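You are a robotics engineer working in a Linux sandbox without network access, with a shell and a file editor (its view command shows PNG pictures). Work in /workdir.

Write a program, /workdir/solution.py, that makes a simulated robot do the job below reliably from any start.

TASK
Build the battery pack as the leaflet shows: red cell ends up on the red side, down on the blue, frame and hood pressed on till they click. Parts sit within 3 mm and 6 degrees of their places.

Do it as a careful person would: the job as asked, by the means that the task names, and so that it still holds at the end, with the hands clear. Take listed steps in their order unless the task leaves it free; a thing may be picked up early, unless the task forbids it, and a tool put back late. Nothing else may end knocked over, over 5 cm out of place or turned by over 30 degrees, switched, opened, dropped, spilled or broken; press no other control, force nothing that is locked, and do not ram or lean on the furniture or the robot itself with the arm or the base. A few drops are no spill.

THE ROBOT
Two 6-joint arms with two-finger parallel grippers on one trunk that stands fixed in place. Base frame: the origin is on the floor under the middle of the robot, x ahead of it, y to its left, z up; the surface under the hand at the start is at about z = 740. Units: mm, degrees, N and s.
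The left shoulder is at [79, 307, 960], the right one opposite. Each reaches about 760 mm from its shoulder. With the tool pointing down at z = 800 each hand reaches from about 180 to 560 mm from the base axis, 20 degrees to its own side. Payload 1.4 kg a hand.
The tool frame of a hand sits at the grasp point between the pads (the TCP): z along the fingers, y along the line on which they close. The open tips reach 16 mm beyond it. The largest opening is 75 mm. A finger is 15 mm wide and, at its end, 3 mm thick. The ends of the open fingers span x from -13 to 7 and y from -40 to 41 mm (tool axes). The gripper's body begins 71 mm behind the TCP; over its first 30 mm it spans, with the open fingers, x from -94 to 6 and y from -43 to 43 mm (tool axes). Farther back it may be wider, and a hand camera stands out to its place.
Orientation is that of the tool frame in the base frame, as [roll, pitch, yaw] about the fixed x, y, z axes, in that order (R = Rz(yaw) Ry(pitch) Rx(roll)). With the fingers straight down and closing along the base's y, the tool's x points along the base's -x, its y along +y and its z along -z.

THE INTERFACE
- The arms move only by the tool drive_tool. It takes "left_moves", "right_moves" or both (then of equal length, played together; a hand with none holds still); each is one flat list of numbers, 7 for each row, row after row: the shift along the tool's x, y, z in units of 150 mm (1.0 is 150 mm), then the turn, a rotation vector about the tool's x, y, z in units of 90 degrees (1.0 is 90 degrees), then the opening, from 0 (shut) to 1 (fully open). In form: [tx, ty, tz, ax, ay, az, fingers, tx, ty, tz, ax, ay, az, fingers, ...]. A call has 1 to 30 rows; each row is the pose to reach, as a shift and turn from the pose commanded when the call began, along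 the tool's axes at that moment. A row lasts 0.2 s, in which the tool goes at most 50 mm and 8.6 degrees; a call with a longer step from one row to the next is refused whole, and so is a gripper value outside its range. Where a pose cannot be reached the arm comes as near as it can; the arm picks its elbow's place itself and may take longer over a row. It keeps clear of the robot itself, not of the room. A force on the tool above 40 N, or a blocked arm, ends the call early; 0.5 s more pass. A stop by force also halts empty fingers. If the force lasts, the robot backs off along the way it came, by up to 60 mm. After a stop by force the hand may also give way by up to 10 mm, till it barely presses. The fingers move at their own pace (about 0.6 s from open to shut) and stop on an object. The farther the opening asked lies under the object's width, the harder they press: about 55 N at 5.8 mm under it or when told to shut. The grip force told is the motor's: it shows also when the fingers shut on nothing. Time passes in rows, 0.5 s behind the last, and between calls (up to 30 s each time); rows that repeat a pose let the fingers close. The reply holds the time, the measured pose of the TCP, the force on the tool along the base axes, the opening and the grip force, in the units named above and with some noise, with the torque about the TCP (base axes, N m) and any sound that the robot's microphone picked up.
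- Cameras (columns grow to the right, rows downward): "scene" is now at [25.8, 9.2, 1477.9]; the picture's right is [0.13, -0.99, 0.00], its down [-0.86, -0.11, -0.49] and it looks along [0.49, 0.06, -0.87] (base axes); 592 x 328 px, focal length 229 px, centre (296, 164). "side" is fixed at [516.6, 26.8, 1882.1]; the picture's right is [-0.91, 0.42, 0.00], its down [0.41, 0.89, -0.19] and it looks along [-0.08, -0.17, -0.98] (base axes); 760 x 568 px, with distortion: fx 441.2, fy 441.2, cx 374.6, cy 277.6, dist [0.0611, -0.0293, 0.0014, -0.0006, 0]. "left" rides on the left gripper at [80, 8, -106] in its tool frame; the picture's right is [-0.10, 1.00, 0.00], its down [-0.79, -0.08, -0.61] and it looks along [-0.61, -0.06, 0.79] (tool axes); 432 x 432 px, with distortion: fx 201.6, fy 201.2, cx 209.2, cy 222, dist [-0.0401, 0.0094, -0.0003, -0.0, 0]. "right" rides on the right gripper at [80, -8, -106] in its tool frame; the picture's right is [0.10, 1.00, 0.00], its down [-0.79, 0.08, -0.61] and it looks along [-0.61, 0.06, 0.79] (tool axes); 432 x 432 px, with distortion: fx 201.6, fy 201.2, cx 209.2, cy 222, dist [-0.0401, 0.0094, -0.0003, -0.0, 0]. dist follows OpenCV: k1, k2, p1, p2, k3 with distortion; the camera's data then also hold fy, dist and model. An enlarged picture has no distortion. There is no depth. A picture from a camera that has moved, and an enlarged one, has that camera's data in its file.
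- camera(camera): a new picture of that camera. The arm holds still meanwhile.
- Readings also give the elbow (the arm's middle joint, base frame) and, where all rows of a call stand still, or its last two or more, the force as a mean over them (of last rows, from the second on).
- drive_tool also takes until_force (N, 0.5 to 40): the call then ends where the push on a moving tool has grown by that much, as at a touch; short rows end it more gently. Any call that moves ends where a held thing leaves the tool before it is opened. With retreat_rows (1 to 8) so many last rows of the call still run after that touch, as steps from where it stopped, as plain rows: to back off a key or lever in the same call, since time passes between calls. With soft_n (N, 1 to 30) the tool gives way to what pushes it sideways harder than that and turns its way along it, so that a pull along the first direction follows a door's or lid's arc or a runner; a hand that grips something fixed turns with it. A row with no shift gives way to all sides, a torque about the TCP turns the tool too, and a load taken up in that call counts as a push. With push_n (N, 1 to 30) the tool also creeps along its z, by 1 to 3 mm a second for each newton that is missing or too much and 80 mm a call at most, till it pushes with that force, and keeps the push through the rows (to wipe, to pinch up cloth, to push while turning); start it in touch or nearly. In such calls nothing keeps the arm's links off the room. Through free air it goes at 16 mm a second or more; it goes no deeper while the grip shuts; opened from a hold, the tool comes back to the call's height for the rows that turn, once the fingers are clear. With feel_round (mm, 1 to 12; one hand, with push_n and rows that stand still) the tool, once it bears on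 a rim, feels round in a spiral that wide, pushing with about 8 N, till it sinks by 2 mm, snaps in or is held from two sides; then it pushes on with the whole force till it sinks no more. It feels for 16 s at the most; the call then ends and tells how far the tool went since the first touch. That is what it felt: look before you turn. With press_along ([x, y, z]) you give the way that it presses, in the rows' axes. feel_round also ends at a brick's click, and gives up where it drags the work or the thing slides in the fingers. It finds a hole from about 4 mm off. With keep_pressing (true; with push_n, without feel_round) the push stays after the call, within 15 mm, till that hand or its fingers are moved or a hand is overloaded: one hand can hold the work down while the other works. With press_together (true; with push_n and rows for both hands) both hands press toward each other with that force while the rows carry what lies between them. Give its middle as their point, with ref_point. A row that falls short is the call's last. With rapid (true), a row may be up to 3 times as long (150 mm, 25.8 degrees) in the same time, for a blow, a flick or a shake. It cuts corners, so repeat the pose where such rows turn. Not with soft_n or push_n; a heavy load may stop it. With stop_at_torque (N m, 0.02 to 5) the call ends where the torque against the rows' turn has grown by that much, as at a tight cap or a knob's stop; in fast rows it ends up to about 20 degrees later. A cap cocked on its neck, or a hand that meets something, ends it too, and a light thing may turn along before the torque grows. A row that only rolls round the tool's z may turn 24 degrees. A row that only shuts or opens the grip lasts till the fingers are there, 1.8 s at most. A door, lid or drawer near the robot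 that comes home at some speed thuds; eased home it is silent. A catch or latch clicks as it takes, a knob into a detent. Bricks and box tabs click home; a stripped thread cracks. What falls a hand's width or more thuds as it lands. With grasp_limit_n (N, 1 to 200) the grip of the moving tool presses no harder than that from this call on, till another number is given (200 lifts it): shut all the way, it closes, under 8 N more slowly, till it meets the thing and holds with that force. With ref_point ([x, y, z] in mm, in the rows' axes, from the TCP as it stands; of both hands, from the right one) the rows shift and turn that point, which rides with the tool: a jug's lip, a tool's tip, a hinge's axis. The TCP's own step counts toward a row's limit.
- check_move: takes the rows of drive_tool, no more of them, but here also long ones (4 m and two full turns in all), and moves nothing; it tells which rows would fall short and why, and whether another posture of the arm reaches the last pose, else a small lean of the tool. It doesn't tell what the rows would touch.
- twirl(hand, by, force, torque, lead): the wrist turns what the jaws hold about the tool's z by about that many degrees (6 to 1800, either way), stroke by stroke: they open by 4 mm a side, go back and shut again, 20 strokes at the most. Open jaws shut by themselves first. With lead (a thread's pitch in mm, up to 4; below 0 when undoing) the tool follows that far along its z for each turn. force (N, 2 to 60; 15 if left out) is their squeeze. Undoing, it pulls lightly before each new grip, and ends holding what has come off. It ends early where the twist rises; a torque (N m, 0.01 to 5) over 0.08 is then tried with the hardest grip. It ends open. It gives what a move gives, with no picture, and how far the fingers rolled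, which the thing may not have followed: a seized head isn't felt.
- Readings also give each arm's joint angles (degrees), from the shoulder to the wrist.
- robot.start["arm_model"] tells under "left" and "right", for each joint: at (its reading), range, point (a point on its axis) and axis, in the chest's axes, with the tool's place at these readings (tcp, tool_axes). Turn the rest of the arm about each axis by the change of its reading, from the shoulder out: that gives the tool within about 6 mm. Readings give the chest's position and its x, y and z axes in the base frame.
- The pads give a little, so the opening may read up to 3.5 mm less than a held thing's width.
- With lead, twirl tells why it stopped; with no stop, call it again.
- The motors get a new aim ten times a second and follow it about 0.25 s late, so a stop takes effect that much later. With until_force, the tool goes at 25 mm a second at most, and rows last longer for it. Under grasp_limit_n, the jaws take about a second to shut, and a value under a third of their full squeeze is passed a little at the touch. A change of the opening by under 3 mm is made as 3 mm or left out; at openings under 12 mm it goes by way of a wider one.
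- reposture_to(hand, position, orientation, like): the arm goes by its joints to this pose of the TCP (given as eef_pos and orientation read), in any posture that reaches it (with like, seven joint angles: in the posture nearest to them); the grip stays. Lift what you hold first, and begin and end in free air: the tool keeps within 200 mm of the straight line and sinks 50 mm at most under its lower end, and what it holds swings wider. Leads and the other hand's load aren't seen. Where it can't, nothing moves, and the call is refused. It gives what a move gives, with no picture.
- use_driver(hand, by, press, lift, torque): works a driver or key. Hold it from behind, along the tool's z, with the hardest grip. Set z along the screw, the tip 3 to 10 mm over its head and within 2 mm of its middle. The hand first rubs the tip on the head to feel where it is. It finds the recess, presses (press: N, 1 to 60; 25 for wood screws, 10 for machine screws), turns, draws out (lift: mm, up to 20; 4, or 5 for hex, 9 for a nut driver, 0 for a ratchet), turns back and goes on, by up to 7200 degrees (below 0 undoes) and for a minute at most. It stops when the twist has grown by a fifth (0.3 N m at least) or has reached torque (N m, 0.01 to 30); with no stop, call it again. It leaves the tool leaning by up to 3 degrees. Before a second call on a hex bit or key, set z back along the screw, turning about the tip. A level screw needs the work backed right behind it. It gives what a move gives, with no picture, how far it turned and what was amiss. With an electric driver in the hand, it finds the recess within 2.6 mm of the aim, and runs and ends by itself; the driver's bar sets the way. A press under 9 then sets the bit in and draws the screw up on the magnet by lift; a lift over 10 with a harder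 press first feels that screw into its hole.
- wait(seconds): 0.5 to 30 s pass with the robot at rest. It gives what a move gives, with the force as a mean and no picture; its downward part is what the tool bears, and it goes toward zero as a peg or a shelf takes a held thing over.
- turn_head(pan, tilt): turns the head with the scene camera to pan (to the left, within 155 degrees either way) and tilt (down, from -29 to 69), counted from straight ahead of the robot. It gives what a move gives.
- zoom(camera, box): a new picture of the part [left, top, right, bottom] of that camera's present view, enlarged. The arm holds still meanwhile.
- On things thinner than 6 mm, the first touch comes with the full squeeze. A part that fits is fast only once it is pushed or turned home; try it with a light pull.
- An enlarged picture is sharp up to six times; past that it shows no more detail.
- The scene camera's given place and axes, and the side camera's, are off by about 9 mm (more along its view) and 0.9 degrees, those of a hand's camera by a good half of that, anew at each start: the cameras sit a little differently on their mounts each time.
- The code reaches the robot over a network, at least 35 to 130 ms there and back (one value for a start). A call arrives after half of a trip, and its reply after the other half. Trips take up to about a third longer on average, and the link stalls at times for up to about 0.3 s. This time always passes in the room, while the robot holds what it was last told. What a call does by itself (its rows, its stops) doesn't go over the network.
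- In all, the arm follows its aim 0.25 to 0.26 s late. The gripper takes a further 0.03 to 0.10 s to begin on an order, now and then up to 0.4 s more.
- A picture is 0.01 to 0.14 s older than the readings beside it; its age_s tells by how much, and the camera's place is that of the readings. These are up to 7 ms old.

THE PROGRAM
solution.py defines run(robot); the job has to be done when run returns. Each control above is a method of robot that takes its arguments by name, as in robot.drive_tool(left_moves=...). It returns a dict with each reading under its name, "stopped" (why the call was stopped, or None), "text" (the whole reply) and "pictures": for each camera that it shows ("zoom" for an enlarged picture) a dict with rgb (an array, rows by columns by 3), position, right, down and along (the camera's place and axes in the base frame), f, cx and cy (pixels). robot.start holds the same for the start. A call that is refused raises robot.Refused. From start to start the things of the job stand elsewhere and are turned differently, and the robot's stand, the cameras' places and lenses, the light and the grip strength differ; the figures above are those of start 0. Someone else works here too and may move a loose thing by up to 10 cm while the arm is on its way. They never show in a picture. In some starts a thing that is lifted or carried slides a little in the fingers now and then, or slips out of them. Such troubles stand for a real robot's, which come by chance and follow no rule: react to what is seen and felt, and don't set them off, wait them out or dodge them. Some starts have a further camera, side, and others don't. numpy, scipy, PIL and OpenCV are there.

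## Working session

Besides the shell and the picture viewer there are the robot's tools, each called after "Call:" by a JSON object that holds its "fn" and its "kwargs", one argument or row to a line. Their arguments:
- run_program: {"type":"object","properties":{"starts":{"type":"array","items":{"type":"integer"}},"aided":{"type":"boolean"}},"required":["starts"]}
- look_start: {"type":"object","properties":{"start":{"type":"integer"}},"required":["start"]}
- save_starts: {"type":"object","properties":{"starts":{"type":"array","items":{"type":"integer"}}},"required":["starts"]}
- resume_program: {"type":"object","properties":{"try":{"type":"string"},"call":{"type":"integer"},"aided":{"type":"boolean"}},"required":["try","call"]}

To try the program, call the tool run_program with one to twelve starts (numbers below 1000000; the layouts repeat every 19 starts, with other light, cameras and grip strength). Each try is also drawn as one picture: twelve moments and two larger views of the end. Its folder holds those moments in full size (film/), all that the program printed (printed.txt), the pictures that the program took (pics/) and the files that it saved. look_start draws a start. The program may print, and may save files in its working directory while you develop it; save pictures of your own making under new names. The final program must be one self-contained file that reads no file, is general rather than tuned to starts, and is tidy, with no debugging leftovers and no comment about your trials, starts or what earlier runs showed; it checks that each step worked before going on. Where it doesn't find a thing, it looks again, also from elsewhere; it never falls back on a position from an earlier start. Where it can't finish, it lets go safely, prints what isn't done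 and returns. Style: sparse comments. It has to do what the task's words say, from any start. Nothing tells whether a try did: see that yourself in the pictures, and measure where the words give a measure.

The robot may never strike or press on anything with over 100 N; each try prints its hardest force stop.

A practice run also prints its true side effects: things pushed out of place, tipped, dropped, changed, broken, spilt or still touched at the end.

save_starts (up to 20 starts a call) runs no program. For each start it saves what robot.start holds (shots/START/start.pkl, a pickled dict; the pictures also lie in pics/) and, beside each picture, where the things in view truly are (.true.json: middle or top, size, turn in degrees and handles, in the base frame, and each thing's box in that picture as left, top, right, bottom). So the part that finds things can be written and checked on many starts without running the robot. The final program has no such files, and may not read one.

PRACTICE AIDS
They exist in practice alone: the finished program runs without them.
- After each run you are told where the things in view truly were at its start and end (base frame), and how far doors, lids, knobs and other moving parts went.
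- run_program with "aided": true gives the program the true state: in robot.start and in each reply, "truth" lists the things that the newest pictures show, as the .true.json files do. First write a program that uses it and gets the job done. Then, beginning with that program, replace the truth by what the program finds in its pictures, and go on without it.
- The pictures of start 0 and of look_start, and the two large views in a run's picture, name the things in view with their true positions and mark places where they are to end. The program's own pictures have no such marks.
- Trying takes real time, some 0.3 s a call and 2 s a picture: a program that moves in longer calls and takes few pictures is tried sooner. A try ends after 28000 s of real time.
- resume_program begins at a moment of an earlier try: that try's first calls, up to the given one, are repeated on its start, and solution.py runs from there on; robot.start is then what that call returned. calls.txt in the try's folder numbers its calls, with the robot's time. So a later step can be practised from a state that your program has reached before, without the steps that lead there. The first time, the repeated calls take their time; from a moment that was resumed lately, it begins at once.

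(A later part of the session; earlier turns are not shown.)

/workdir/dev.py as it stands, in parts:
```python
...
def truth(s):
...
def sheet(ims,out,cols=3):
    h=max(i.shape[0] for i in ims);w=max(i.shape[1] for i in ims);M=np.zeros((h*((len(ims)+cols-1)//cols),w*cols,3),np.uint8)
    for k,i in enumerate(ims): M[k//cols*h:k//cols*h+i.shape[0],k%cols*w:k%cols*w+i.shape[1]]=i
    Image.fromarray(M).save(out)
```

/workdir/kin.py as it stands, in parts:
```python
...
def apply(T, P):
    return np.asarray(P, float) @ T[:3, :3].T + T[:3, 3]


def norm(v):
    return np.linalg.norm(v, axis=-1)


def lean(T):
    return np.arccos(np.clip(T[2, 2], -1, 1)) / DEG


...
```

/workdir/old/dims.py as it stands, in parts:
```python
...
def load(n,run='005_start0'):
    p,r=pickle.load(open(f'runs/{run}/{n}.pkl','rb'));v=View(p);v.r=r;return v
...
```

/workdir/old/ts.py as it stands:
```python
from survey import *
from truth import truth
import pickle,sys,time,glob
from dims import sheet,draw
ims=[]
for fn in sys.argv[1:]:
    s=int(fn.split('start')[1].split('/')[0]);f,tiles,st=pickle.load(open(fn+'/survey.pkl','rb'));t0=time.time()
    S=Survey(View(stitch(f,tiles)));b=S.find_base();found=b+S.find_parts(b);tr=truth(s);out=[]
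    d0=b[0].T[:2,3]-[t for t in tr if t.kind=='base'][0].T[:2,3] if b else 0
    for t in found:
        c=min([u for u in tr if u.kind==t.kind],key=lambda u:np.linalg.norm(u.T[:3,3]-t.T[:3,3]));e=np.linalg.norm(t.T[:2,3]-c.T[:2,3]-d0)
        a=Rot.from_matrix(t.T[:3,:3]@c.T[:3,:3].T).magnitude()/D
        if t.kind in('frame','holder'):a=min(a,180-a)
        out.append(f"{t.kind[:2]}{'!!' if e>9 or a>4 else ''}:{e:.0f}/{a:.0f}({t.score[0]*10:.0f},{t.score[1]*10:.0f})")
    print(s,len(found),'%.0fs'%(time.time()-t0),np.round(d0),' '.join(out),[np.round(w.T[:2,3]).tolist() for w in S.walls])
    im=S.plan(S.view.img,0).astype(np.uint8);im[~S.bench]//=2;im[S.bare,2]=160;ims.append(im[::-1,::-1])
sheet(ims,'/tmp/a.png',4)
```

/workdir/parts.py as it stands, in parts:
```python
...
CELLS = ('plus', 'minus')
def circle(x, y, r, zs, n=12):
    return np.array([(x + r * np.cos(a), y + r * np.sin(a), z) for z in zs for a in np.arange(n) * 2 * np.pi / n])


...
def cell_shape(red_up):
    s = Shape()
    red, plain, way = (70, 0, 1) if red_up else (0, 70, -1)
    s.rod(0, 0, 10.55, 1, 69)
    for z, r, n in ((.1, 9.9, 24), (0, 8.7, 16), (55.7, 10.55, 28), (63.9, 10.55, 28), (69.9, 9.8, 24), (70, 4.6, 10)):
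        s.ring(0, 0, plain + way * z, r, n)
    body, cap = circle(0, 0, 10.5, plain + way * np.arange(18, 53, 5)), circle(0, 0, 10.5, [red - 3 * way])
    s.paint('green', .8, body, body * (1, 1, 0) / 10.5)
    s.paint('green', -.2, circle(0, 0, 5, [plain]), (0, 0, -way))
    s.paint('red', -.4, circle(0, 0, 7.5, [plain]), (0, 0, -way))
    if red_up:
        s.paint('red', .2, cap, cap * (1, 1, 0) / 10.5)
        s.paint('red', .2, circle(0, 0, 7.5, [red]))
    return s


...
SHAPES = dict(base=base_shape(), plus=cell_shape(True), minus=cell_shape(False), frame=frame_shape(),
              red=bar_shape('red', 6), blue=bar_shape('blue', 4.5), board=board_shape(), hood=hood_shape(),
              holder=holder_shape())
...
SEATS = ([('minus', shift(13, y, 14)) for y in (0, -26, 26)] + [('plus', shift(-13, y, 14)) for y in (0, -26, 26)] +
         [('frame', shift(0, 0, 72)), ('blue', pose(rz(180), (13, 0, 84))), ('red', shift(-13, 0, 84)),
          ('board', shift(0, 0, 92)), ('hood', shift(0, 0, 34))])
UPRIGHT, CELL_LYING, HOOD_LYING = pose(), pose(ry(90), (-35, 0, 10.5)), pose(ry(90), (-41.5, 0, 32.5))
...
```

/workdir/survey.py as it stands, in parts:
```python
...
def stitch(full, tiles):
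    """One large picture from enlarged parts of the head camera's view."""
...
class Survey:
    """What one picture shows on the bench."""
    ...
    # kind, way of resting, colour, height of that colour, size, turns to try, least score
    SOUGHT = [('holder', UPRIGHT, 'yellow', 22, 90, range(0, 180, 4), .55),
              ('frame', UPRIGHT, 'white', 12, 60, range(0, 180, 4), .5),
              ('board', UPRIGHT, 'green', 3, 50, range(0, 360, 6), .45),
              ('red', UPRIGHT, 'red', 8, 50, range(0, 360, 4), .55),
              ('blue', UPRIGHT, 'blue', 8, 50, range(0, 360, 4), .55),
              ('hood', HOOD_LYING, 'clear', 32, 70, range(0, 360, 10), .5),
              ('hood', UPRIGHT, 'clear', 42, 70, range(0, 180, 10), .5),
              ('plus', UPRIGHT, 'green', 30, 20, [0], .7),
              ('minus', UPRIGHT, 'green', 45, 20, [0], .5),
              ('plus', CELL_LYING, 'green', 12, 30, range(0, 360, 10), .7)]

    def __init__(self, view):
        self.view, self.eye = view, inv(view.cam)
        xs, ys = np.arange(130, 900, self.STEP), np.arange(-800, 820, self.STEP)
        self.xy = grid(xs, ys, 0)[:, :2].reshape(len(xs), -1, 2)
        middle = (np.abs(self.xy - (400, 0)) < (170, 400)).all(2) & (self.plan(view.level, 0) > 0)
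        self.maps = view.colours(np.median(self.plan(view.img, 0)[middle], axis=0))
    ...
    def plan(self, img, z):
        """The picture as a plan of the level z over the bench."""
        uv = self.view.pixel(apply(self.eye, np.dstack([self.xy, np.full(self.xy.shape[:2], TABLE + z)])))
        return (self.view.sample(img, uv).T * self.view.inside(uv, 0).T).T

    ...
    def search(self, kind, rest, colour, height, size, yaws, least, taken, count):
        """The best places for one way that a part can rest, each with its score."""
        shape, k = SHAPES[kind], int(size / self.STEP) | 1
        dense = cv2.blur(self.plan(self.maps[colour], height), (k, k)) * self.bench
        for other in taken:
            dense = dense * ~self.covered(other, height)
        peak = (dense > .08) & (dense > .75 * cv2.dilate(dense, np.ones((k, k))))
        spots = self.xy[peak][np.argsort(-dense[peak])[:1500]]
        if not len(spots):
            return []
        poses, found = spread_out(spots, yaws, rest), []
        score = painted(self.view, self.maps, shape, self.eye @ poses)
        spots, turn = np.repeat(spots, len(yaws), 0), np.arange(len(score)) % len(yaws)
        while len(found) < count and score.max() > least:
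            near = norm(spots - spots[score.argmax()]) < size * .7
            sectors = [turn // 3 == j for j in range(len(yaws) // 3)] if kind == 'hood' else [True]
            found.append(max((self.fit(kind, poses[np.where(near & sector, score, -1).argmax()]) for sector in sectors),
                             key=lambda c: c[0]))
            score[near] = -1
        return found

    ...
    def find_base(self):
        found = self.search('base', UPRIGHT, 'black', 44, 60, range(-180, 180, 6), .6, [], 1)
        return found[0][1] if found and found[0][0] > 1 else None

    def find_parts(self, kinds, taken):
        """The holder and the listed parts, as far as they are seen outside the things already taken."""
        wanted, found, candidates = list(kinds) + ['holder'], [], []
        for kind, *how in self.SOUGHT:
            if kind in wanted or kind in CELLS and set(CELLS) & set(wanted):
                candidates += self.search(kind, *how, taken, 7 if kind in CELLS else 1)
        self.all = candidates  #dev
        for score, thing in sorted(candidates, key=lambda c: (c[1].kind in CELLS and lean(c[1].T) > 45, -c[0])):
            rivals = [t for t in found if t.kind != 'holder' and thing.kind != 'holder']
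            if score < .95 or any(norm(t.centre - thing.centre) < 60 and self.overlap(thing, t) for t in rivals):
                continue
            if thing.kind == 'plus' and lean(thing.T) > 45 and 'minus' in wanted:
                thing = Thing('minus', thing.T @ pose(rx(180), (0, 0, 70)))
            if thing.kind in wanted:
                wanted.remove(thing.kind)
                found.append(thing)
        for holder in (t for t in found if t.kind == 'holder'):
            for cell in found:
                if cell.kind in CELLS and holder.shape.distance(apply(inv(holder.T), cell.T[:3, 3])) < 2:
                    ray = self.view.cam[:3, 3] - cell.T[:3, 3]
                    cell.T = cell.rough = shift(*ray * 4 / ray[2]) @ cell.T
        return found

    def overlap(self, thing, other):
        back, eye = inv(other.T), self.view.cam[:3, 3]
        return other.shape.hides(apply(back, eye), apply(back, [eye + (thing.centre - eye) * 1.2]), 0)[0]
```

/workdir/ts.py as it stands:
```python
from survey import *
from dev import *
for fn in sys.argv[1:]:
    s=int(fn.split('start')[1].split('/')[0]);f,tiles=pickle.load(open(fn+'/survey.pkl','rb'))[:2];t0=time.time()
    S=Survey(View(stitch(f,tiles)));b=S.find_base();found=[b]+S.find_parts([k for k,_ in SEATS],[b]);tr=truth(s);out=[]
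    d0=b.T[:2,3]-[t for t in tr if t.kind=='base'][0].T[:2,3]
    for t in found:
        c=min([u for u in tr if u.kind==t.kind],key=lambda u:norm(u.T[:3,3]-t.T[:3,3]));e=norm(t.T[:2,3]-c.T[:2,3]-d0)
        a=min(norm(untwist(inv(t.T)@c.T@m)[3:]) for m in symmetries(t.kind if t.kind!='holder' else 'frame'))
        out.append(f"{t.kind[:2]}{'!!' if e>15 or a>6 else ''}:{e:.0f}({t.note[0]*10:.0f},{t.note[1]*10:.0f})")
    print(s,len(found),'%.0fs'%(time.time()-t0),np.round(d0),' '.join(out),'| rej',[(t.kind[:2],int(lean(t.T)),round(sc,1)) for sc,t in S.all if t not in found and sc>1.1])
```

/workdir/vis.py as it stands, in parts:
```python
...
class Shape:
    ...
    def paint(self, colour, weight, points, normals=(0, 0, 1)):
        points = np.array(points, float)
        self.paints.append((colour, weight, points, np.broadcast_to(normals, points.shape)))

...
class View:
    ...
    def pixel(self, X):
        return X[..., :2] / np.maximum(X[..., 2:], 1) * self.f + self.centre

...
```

```bash
cd /workdir; python3 - <<'E'
s=open('parts.py').read()
s=s.replace("s.paint('green', .8, body, body * (1, 1, 0) / 10.5)","s.paint('green', .7 if red_up else 1.1, body, body * (1, 1, 0) / 10.5)").replace("s.paint('red', .2, cap,","s.paint('red', .3, cap,")
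open('parts.py','w').write(s)
s=open('survey.py').read()
s=s.replace("('minus', UPRIGHT, 'green', 45, 20, [0], .5)","('minus', UPRIGHT, 'green', 45, 20, [0], .55)")
s=s.replace("if score < .95 or","if score < (1.45 if thing.kind in CELLS and lean(thing.T) > 45 else 1.1) or")
open('survey.py','w').write(s)
E
sed -i 's/round(sc,1)/round(float(sc),1)/; s/sc>1.1/sc>1.3/' ts.py; sed -i "s/out.append(f\(.*\))$/out.append(f\1) if e>15 or a>6 or t.kind=='minus' or sum(t.note)<1.3 else 0/" ts.py; python3 ts.py runs/006_start*
```

```text
19 9 9s [-8.  1.]  | rej [('mi', 0, 1.4), ('mi', 0, 1.4)]
20 9 9s [-1. -2.]  | rej [('mi', 0, 1.3)]
21 10 7s [5. 7.] ho:7(5,7) | rej []
22 12 8s [10. -5.] mi:2(6,8) mi:2(6,7) mi:1(6,7) | rej [('mi', 0, 1.3), ('mi', 0, 1.4), ('mi', 0, 1.4), ('pl', 89, 1.3), ('pl', 89, 1.3)]
23 12 8s [-2.  7.] mi:3(6,8) mi:4(6,7) | rej [('mi', 0, 1.4), ('pl', 89, 1.4), ('pl', 90, 1.3)]
24 12 10s [ 2. 17.] mi:6(6,9) mi:7(6,8) | rej [('mi', 0, 1.4), ('mi', 0, 1.3), ('pl', 90, 1.4), ('pl', 90, 1.3)]
25 11 8s [11.  7.] mi:0(6,7) | rej []
26 11 9s [ 8. 10.] mi:5(6,8) | rej [('mi', 0, 1.4), ('mi', 0, 1.4)]
27 11 10s [-12. -15.] bl!!:18(7,10) mi:5(6,9) | rej [('mi', 0, 1.4), ('mi', 0, 1.4), ('mi', 0, 1.4), ('pl', 90, 1.3)]
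28 12 9s [  6. -12.] mi:5(6,9) mi:4(6,8) | rej [('mi', 0, 1.4), ('pl', 89, 1.3)]
29 10 11s [29.  2.]  | rej [('mi', 0, 1.3), ('mi', 0, 1.4), ('mi', 0, 1.4), ('pl', 90, 1.4), ('pl', 89, 1.3)]
30 9 8s [ 8. -2.]  | rej [('mi', 0, 1.4), ('pl', 90, 1.4), ('pl', 89, 1.4)]
```

```bash
cd /workdir; grep -n "score <" survey.py; cat > d.py <<'E'
from survey import *
from dev import *
f,tiles=pickle.load(open('runs/006_start19/survey.pkl','rb'))[:2]
S=Survey(View(stitch(f,tiles)));b=S.find_base();found=S.find_parts([k for k,_ in SEATS],[b])
for sc,t in S.all: print(t.kind,t.centre,int(lean(t.T)),round(sc,2),np.array(t.note),t in found)
E
python3 d.py
```

```text
150:            if score < (1.45 if thing.kind in CELLS and lean(thing.T) > 45 else 1.1) or any(norm(t.centre - thing.centre) < 60 and self.overlap(thing, t) for t in rivals):
holder [472.09 193.89 750.89] 0 1.56 [0.7  0.87] True
frame [311.95  58.55 748.97] 0 1.65 [0.67 0.97] True
board [ 419.24 -395.64  749.42] 0 1.77 [0.77 1.01] True
red [ 457.12 -231.59  753.24] 0 1.75 [0.75 1.09] True
blue [ 416.92 -149.49  753.23] 0 1.68 [0.68 1.04] True
hood [ 547.09 -470.1   772.6 ] 89 1.65 [0.74 0.91] True
hood [ 567.89 -495.18  789.56] 0 0.95 [0.26 0.69] False
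plus [510.96 354.1  774.97] 0 1.68 [0.75 0.93] True
plus [605.53  86.14 774.98] 0 1.66 [0.73 0.93] True
minus [510.11 353.35 775.  ] 0 1.36 [0.66 0.7 ] False
minus [604.22  85.86 775.  ] 0 1.35 [0.65 0.7 ] False
minus [ 237.63 -732.87  774.99] 0 0 [0.14 0.88] False
minus [ 263.54 -732.63  775.  ] 0 0 [0.03 0.89] False
minus [ 362.97 -732.02  775.  ] 0 0 [0.02 0.89] False
minus [ 349.75 -731.84  775.  ] 0 0 [0.02 0.89] False
minus [ 452.21 -731.58  775.02] 0 0 [0.24 0.79] False
plus [622.31  88.49 750.51] 89 1.22 [0.45 0.77] False
plus [519.5  359.82 750.52] 89 1.29 [0.38 0.91] False
plus [414.13 -35.04 750.5 ] 89 1.23 [0.37 0.86] False
plus [ 423.45 -368.86  750.49] 90 0.96 [0.26 0.7 ] False
plus [ 448.29 -729.52  750.49] 90 0 [0.13 0.7 ] False
plus [ 425.65 -744.99  750.51] 90 0 [0.02 0.78] False
plus [ 389.7  -736.74  750.5 ] 90 0 [0.01 0.76] False
```

```bash
cd /workdir; python3 - <<'E'
s=open('survey.py').read()
s=s.replace("""        dense = cv2.blur(self.plan(self.maps[colour], height), (k, k)) * self.bench
""","""        level = self.plan(self.maps[colour], height)
        dense = cv2.blur(level, (k, k)) * self.bench * (cv2.blur(level, (31, 31)) < (.25 if kind in CELLS else 2))
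""")
s=s.replace("('plus', UPRIGHT, 'green', 30, 20, [0], .7)","('plus', UPRIGHT, 'green', 30, 20, [0], .55)").replace("('minus', UPRIGHT, 'green', 45, 20, [0], .55)","('minus', UPRIGHT, 'green', 45, 20, [0], .5)").replace("7 if kind in CELLS else 1","12 if kind in CELLS else 1")
s=s.replace("""            if score < (1.45 if thing.kind in CELLS and lean(thing.T) > 45 else 1.1) or any(norm(t.centre - thing.centre) < 60 and self.overlap(thing, t) for t in rivals):
""","""            least = 1.1 if thing.kind not in CELLS else 1.45 if lean(thing.T) > 45 else 1.2
            if score < least or any(self.overlap(thing, rival) for rival in rivals):
""")
open('survey.py','w').write(s)
s=open('parts.py').read()
s=s.replace("s.paint('red', -.4, circle(0, 0, 7.5, [plain])","s.paint('red', -.7, circle(0, 0, 7.5, [plain])")
open('parts.py','w').write(s)
E
python3 ts.py runs/006_start*
```

```text
19 13 8s [-8.  1.] mi:2(6,8) mi:2(6,8) mi:2(6,8) | rej []
20 12 9s [-1. -2.] mi:2(6,7) mi:1(6,6) mi:2(6,6) | rej [('mi', 0, 1.3)]
21 13 8s [5. 7.] mi:5(6,7) mi:6(6,6) mi:7(6,6) ho:7(5,7) | rej []
22 12 8s [10. -5.] mi:2(6,8) mi:2(6,7) mi:1(6,7) | rej [('mi', 0, 1.3), ('mi', 0, 1.4), ('mi', 0, 1.3), ('pl', 89, 1.3), ('pl', 89, 1.3)]
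23 13 8s [-2.  7.] mi:3(6,8) mi:5(6,8) mi:4(6,7) | rej [('mi', 0, 1.3), ('mi', 0, 1.4), ('mi', 0, 1.4), ('pl', 89, 1.4), ('pl', 90, 1.3)]
24 13 9s [ 2. 17.] mi:6(6,9) mi:6(6,9) mi:7(6,8) | rej [('mi', 0, 1.4), ('pl', 90, 1.4), ('pl', 90, 1.3)]
25 12 8s [11.  7.] mi:1(6,7) mi:0(6,7) | rej []
26 13 9s [ 8. 10.] mi:5(6,8) mi:6(6,8) mi:9(6,8) | rej [('mi', 0, 1.4)]
27 13 9s [-12. -15.] bl!!:18(7,10) mi:7(6,8) mi:5(6,9) mi:9(6,8) | rej [('pl', 90, 1.3)]
28 13 8s [  6. -12.] mi:5(6,8) mi:4(6,8) mi:5(6,8) | rej [('mi', 0, 1.4), ('mi', 0, 1.4), ('pl', 89, 1.3)]
29 13 10s [29.  2.] mi:10(7,8) mi:7(6,8) mi:11(6,8) | rej [('mi', 0, 1.3), ('mi', 0, 1.4), ('pl', 90, 1.4), ('pl', 89, 1.3)]
30 12 8s [ 8. -2.] mi:6(7,8) mi:8(6,8) mi:5(6,8) | rej [('pl', 90, 1.4), ('pl', 89, 1.3)]
```

```bash
cd /workdir; cat > d.py <<'E'
from survey import *
from dev import *
ims=[]
for s in (20,22,25,30):
    f,tiles=pickle.load(open(f'runs/006_start{s}/survey.pkl','rb'))[:2]
    S=Survey(View(stitch(f,tiles)));b=S.find_base();found=S.find_parts([k for k,_ in SEATS],[b])
    for t in truth(s)[:-1]:
        if not any(u.kind==t.kind and norm(u.centre-t.centre)<35 for u in found):
            print(s,t.kind,t.centre,[(u.kind,round(float(sc),2),np.array(u.note)) for sc,u in S.all if norm(u.centre-t.centre)<45])
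            c=S.view.pixel(apply(S.eye,t.centre)).astype(int);sl=np.s_[c[1]-70:c[1]+70,c[0]-90:c[0]+90]
            ims.append(cv2.resize(np.vstack([S.view.rgb[sl],(np.dstack([S.maps[k][sl] for k in('red','green','clear')])*255).astype(np.uint8)]),None,fx=2,fy=2))
sheet(ims,'/tmp/a.png',4)
E
python3 d.py
```

```text
20 plus [333. -35. 775.] [('minus', 1.08, array([0.65, 0.42])), ('plus', 1.11, array([0.31, 0.79]))]
22 plus [372.  -6. 775.] [('plus', 1.19, array([0.34, 0.85]))]
22 base [ 630.  -140.   775.5] []
25 minus [506. 366. 779.] [('holder', 1.6, array([0.74, 0.86])), ('minus', 1.2, array([0.58, 0.62]))]
30 plus [351. -31. 775.] [('minus', 1.16, array([0.67, 0.49])), ('plus', 1.12, array([0.33, 0.79]))]
```

View /tmp/a.png

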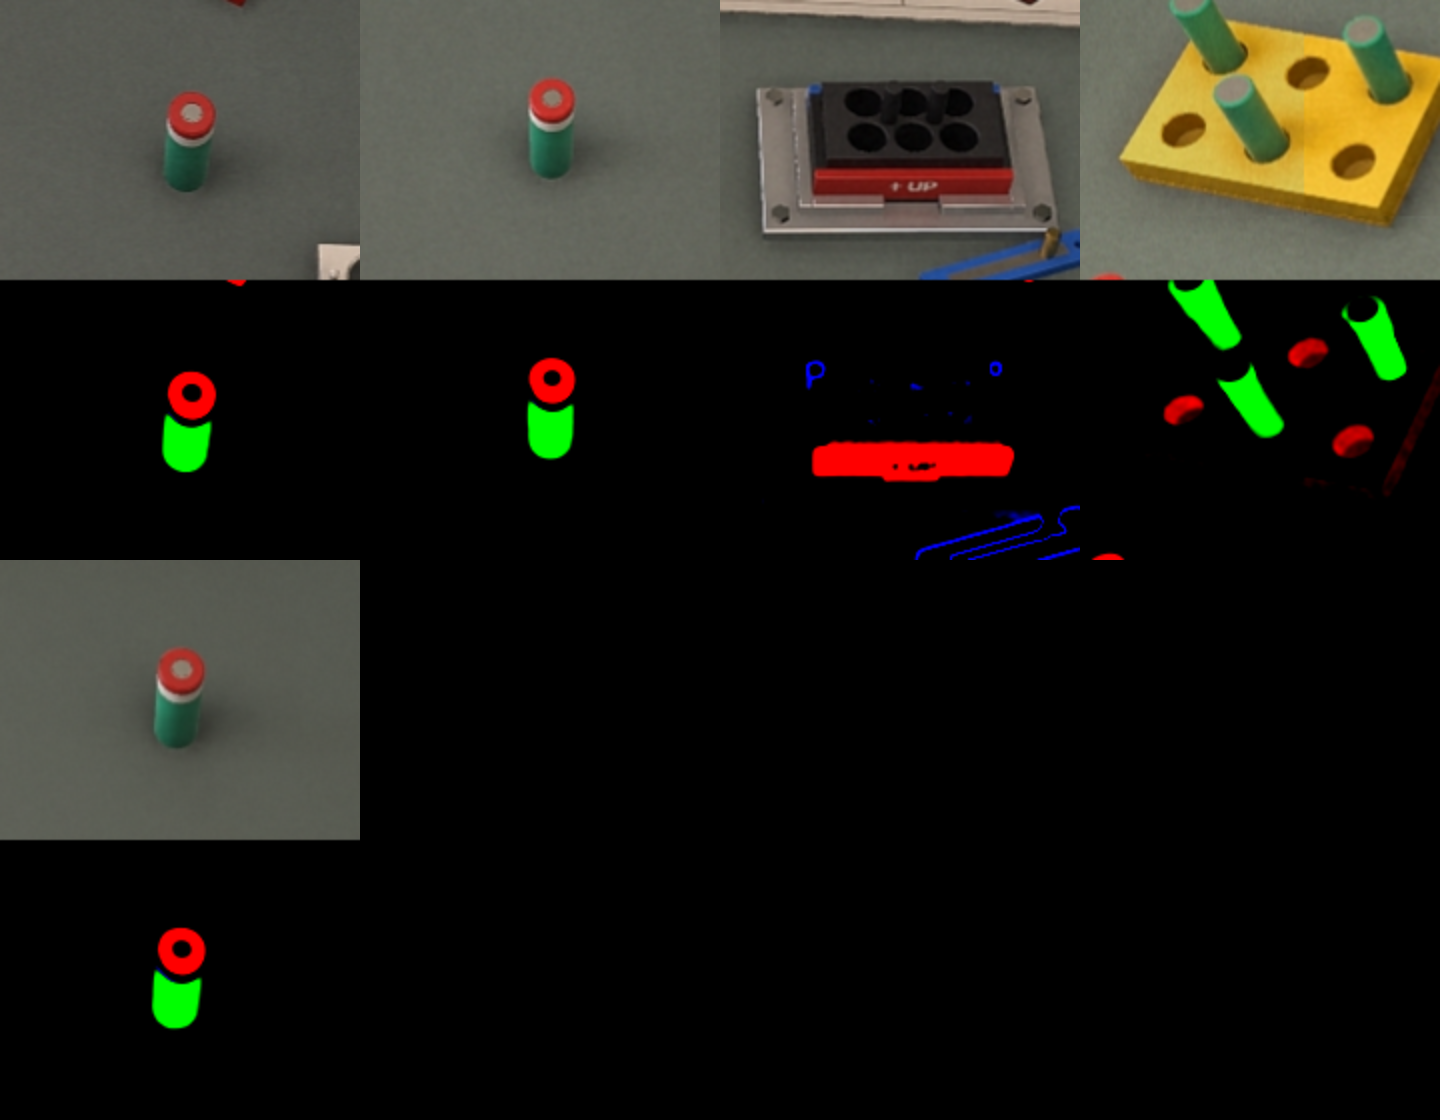

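```bash
cd /workdir; sed -i 's/plain + way \* np.arange(18, 53, 5)/plain + way * np.arange(7, 48, 5)/; s/\.7 if red_up else 1\.1/.7 if red_up else 1./' parts.py; sed -i 's/(dense > .75 \* cv2.dilate/(dense > (.35 if kind in CELLS else .75) * cv2.dilate/' survey.py; python3 ts.py runs/006_start*
```

```text
19 13 10s [-8.  1.] mi:2(6,7) mi:2(6,7) mi:2(6,8) | rej [('mi', 0, 1.4)]
20 12 10s [-1. -2.] mi:2(6,7) mi:1(6,6) | rej []
21 12 9s [5. 7.] mi:5(6,7) mi:6(6,6) ho:7(5,7) | rej [('pl', 89, 1.3)]
22 13 8s [10. -5.] mi:2(6,8) mi:1(6,7) mi:2(6,7) | rej [('mi', 0, 1.3), ('pl', 89, 1.4), ('pl', 89, 1.4)]
23 13 9s [-2.  7.] mi:3(6,8) mi:5(6,7) mi:4(6,7) | rej [('mi', 0, 1.4), ('mi', 0, 1.4), ('pl', 89, 1.4)]
24 13 10s [ 2. 17.] mi:6(6,8) mi:7(6,8) mi:6(6,7) | rej [('pl', 90, 1.3)]
25 12 8s [11.  7.] mi:1(6,8) mi:1(6,7) | rej [('pl', 89, 1.3)]
26 13 10s [ 8. 10.] mi:5(6,8) mi:6(6,7) mi:9(6,7) | rej []
27 10 10s [-12. -15.] bl!!:18(7,10) | rej [('pl', 90, 1.3)]
28 13 9s [  6. -12.] mi:4(6,8) mi:5(6,8) mi:5(6,7) | rej [('mi', 0, 1.4), ('mi', 0, 1.3), ('pl', 89, 1.3)]
29 13 11s [29.  2.] mi:10(7,8) mi:7(6,7) mi:11(6,7) | rej [('mi', 0, 1.3), ('mi', 0, 1.4), ('pl', 90, 1.4)]
30 13 9s [ 8. -2.] mi:6(7,7) mi:5(6,8) mi:8(6,7) | rej [('pl', 90, 1.4)]
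```

```bash
cd /workdir; sed -i 's/(20,22,25,30)/(20,27,25)/; s/truth(s)\[:-1\]:/[t for t in truth(s) if t.kind!="base"]:/' d.py; python3 d.py; python3 - <<'E'
from survey import *
from dev import *
s=SHAPES['minus']
for c,w,P,N in s.paints: print(c,w,len(P),P[0],N[0])
E
```

```text
20 minus [377. 296. 779.] [('holder', 1.63, array([0.76, 0.87])), ('minus', 1.17, array([0.62, 0.55]))]
27 minus [572. 216. 779.] []
27 minus [507. 243. 779.] [('holder', 1.66, array([0.74, 0.92]))]
27 minus [535. 308. 779.] []
25 minus [506. 366. 779.] [('holder', 1.6, array([0.74, 0.86])), ('minus', 1.17, array([0.58, 0.59]))]
green 1.0 108 [10.5  0.  63. ] [1. 0. 0.]
green -0.2 12 [ 5.  0. 70.] [0 0 1]
red -0.7 12 [ 7.5  0.  70. ] [0 0 1]
```

```bash
cd /workdir; python3 - <<'E'
s=open('parts.py').read()
s=s.replace("body, cap = circle(0, 0, 10.5, plain + way * np.arange(7, 48, 5)), circle(0, 0, 10.5, [red - 3 * way])","body, cap = circle(0, 0, 8, plain + way * np.arange(12, 48, 5)), circle(0, 0, 9, [red - 3 * way])")
s=s.replace("body * (1, 1, 0) / 10.5","body * (1, 1, 0) / 8").replace("cap * (1, 1, 0) / 10.5","cap * (1, 1, 0) / 9")
open('parts.py','w').write(s)
s=open('survey.py').read()
s=s.replace("(.25 if kind in CELLS else 2)","(.4 if kind in CELLS else 2)")
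open('survey.py','w').write(s)
E
python3 ts.py runs/006_start*
```

```text
19 13 9s [-8.  1.] mi:2(6,9) mi:2(6,9) mi:2(6,8) | rej [('mi', 0, 1.5), ('mi', 0, 1.5)]
20 13 10s [-1. -2.] mi:2(6,9) mi:1(6,9) mi:2(6,9) | rej [('mi', 0, 1.5), ('mi', 0, 1.5)]
21 13 8s [5. 7.] mi:6(6,9) mi:5(6,10) mi:7(6,9) ho:7(5,7) | rej [('mi', 0, 1.5), ('pl', 89, 1.4)]
22 13 9s [10. -5.] mi:2(6,10) mi:2(6,10) mi:1(6,10) | rej [('mi', 0, 1.6), ('mi', 0, 1.3), ('mi', 0, 1.6), ('mi', 0, 1.6), ('pl', 89, 1.4), ('pl', 89, 1.4)]
23 13 10s [-2.  7.] mi:3(6,10) mi:4(6,10) mi:5(6,10) | rej [('mi', 0, 1.6), ('mi', 0, 1.6), ('pl', 89, 1.3), ('pl', 89, 1.4)]
24 13 12s [ 2. 17.] mi:7(6,10) mi:6(6,10) mi:6(6,10) | rej [('mi', 0, 1.4), ('pl', 90, 1.3), ('pl', 90, 1.3)]
25 13 9s [11.  7.] mi:1(6,10) mi:1(6,9) mi:0(6,9) | rej [('mi', 0, 1.5), ('mi', 0, 1.4), ('pl', 89, 1.3)]
26 13 11s [ 8. 10.] mi:6(6,10) mi:9(6,10) mi:5(6,10) | rej [('mi', 0, 1.6)]
27 13 11s [-12. -15.] bl!!:18(7,10) mi:7(6,10) mi:5(6,10) mi:9(6,10) | rej [('pl', 90, 1.4)]
28 13 10s [  6. -12.] mi:5(6,10) mi:4(6,10) mi:5(6,10) | rej [('mi', 0, 1.3), ('mi', 0, 1.4), ('mi', 0, 1.6)]
29 13 13s [29.  2.] mi:11(6,10) mi:7(6,9) mi:10(7,8) | rej [('mi', 0, 1.5), ('mi', 0, 1.5), ('pl', 89, 1.3)]
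30 13 11s [ 8. -2.] mi:8(6,9) mi:5(6,9) mi:6(7,8) | rej [('mi', 0, 1.5), ('pl', 90, 1.4)]
```

```bash
cd /workdir; cat > d.py <<'E'
from survey import *
from dev import *
for s in (22,23,19):
    f,tiles=pickle.load(open(f'runs/006_start{s}/survey.pkl','rb'))[:2]
    S=Survey(View(stitch(f,tiles)));b=S.find_base();found=S.find_parts([k for k,_ in SEATS],[b])
    for sc,u in S.all:
        if u not in found and sc>1.25:
            t=min(found,key=lambda t:norm(t.centre-u.centre)+(99 if t.kind=='holder' else 0));print(s,u.kind,int(lean(u.T)),np.array(u.note),t.kind,u.centre-t.centre,np.array(t.note))
E
python3 d.py
```

```text
22 minus 0 [0.6  0.98] minus [ 2.89  0.11 -3.99] [0.6  0.98]
22 minus 0 [0.39 0.92] board [-30.23 -19.65  25.57] [0.78 1.02]
22 minus 0 [0.61 0.98] minus [ 2.97  0.5  -4.01] [0.61 0.98]
22 minus 0 [0.62 0.96] minus [ 3.43  0.66 -4.01] [0.62 0.96]
22 plus 89 [0.46 0.91] plus [ 11.22  -5.84 -24.47] [0.76 0.81]
22 plus 89 [0.47 0.91] plus [ 11.68   5.22 -24.43] [0.79 0.81]
22 plus 89 [0.49 0.77] minus [ 22.57   4.21 -28.47] [0.61 0.98]
23 minus 0 [0.61 0.98] minus [ 2.86  1.43 -4.01] [0.61 0.98]
23 minus 0 [0.61 0.97] minus [ 2.88  1.93 -3.99] [0.61 0.97]
23 plus 89 [0.62 0.68] plus [ 19.94  15.59 -24.41] [0.77 0.81]
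23 plus 89 [0.49 0.91] plus [ 12.02   3.14 -24.48] [0.79 0.81]
23 plus 89 [0.5  0.77] minus [ 19.58  13.81 -28.44] [0.63 0.96]
19 minus 0 [0.61 0.91] minus [ 2.46  1.27 -3.99] [0.61 0.91]
19 minus 0 [0.59 0.94] minus [ 2.53  0.81 -4.01] [0.6  0.94]
```

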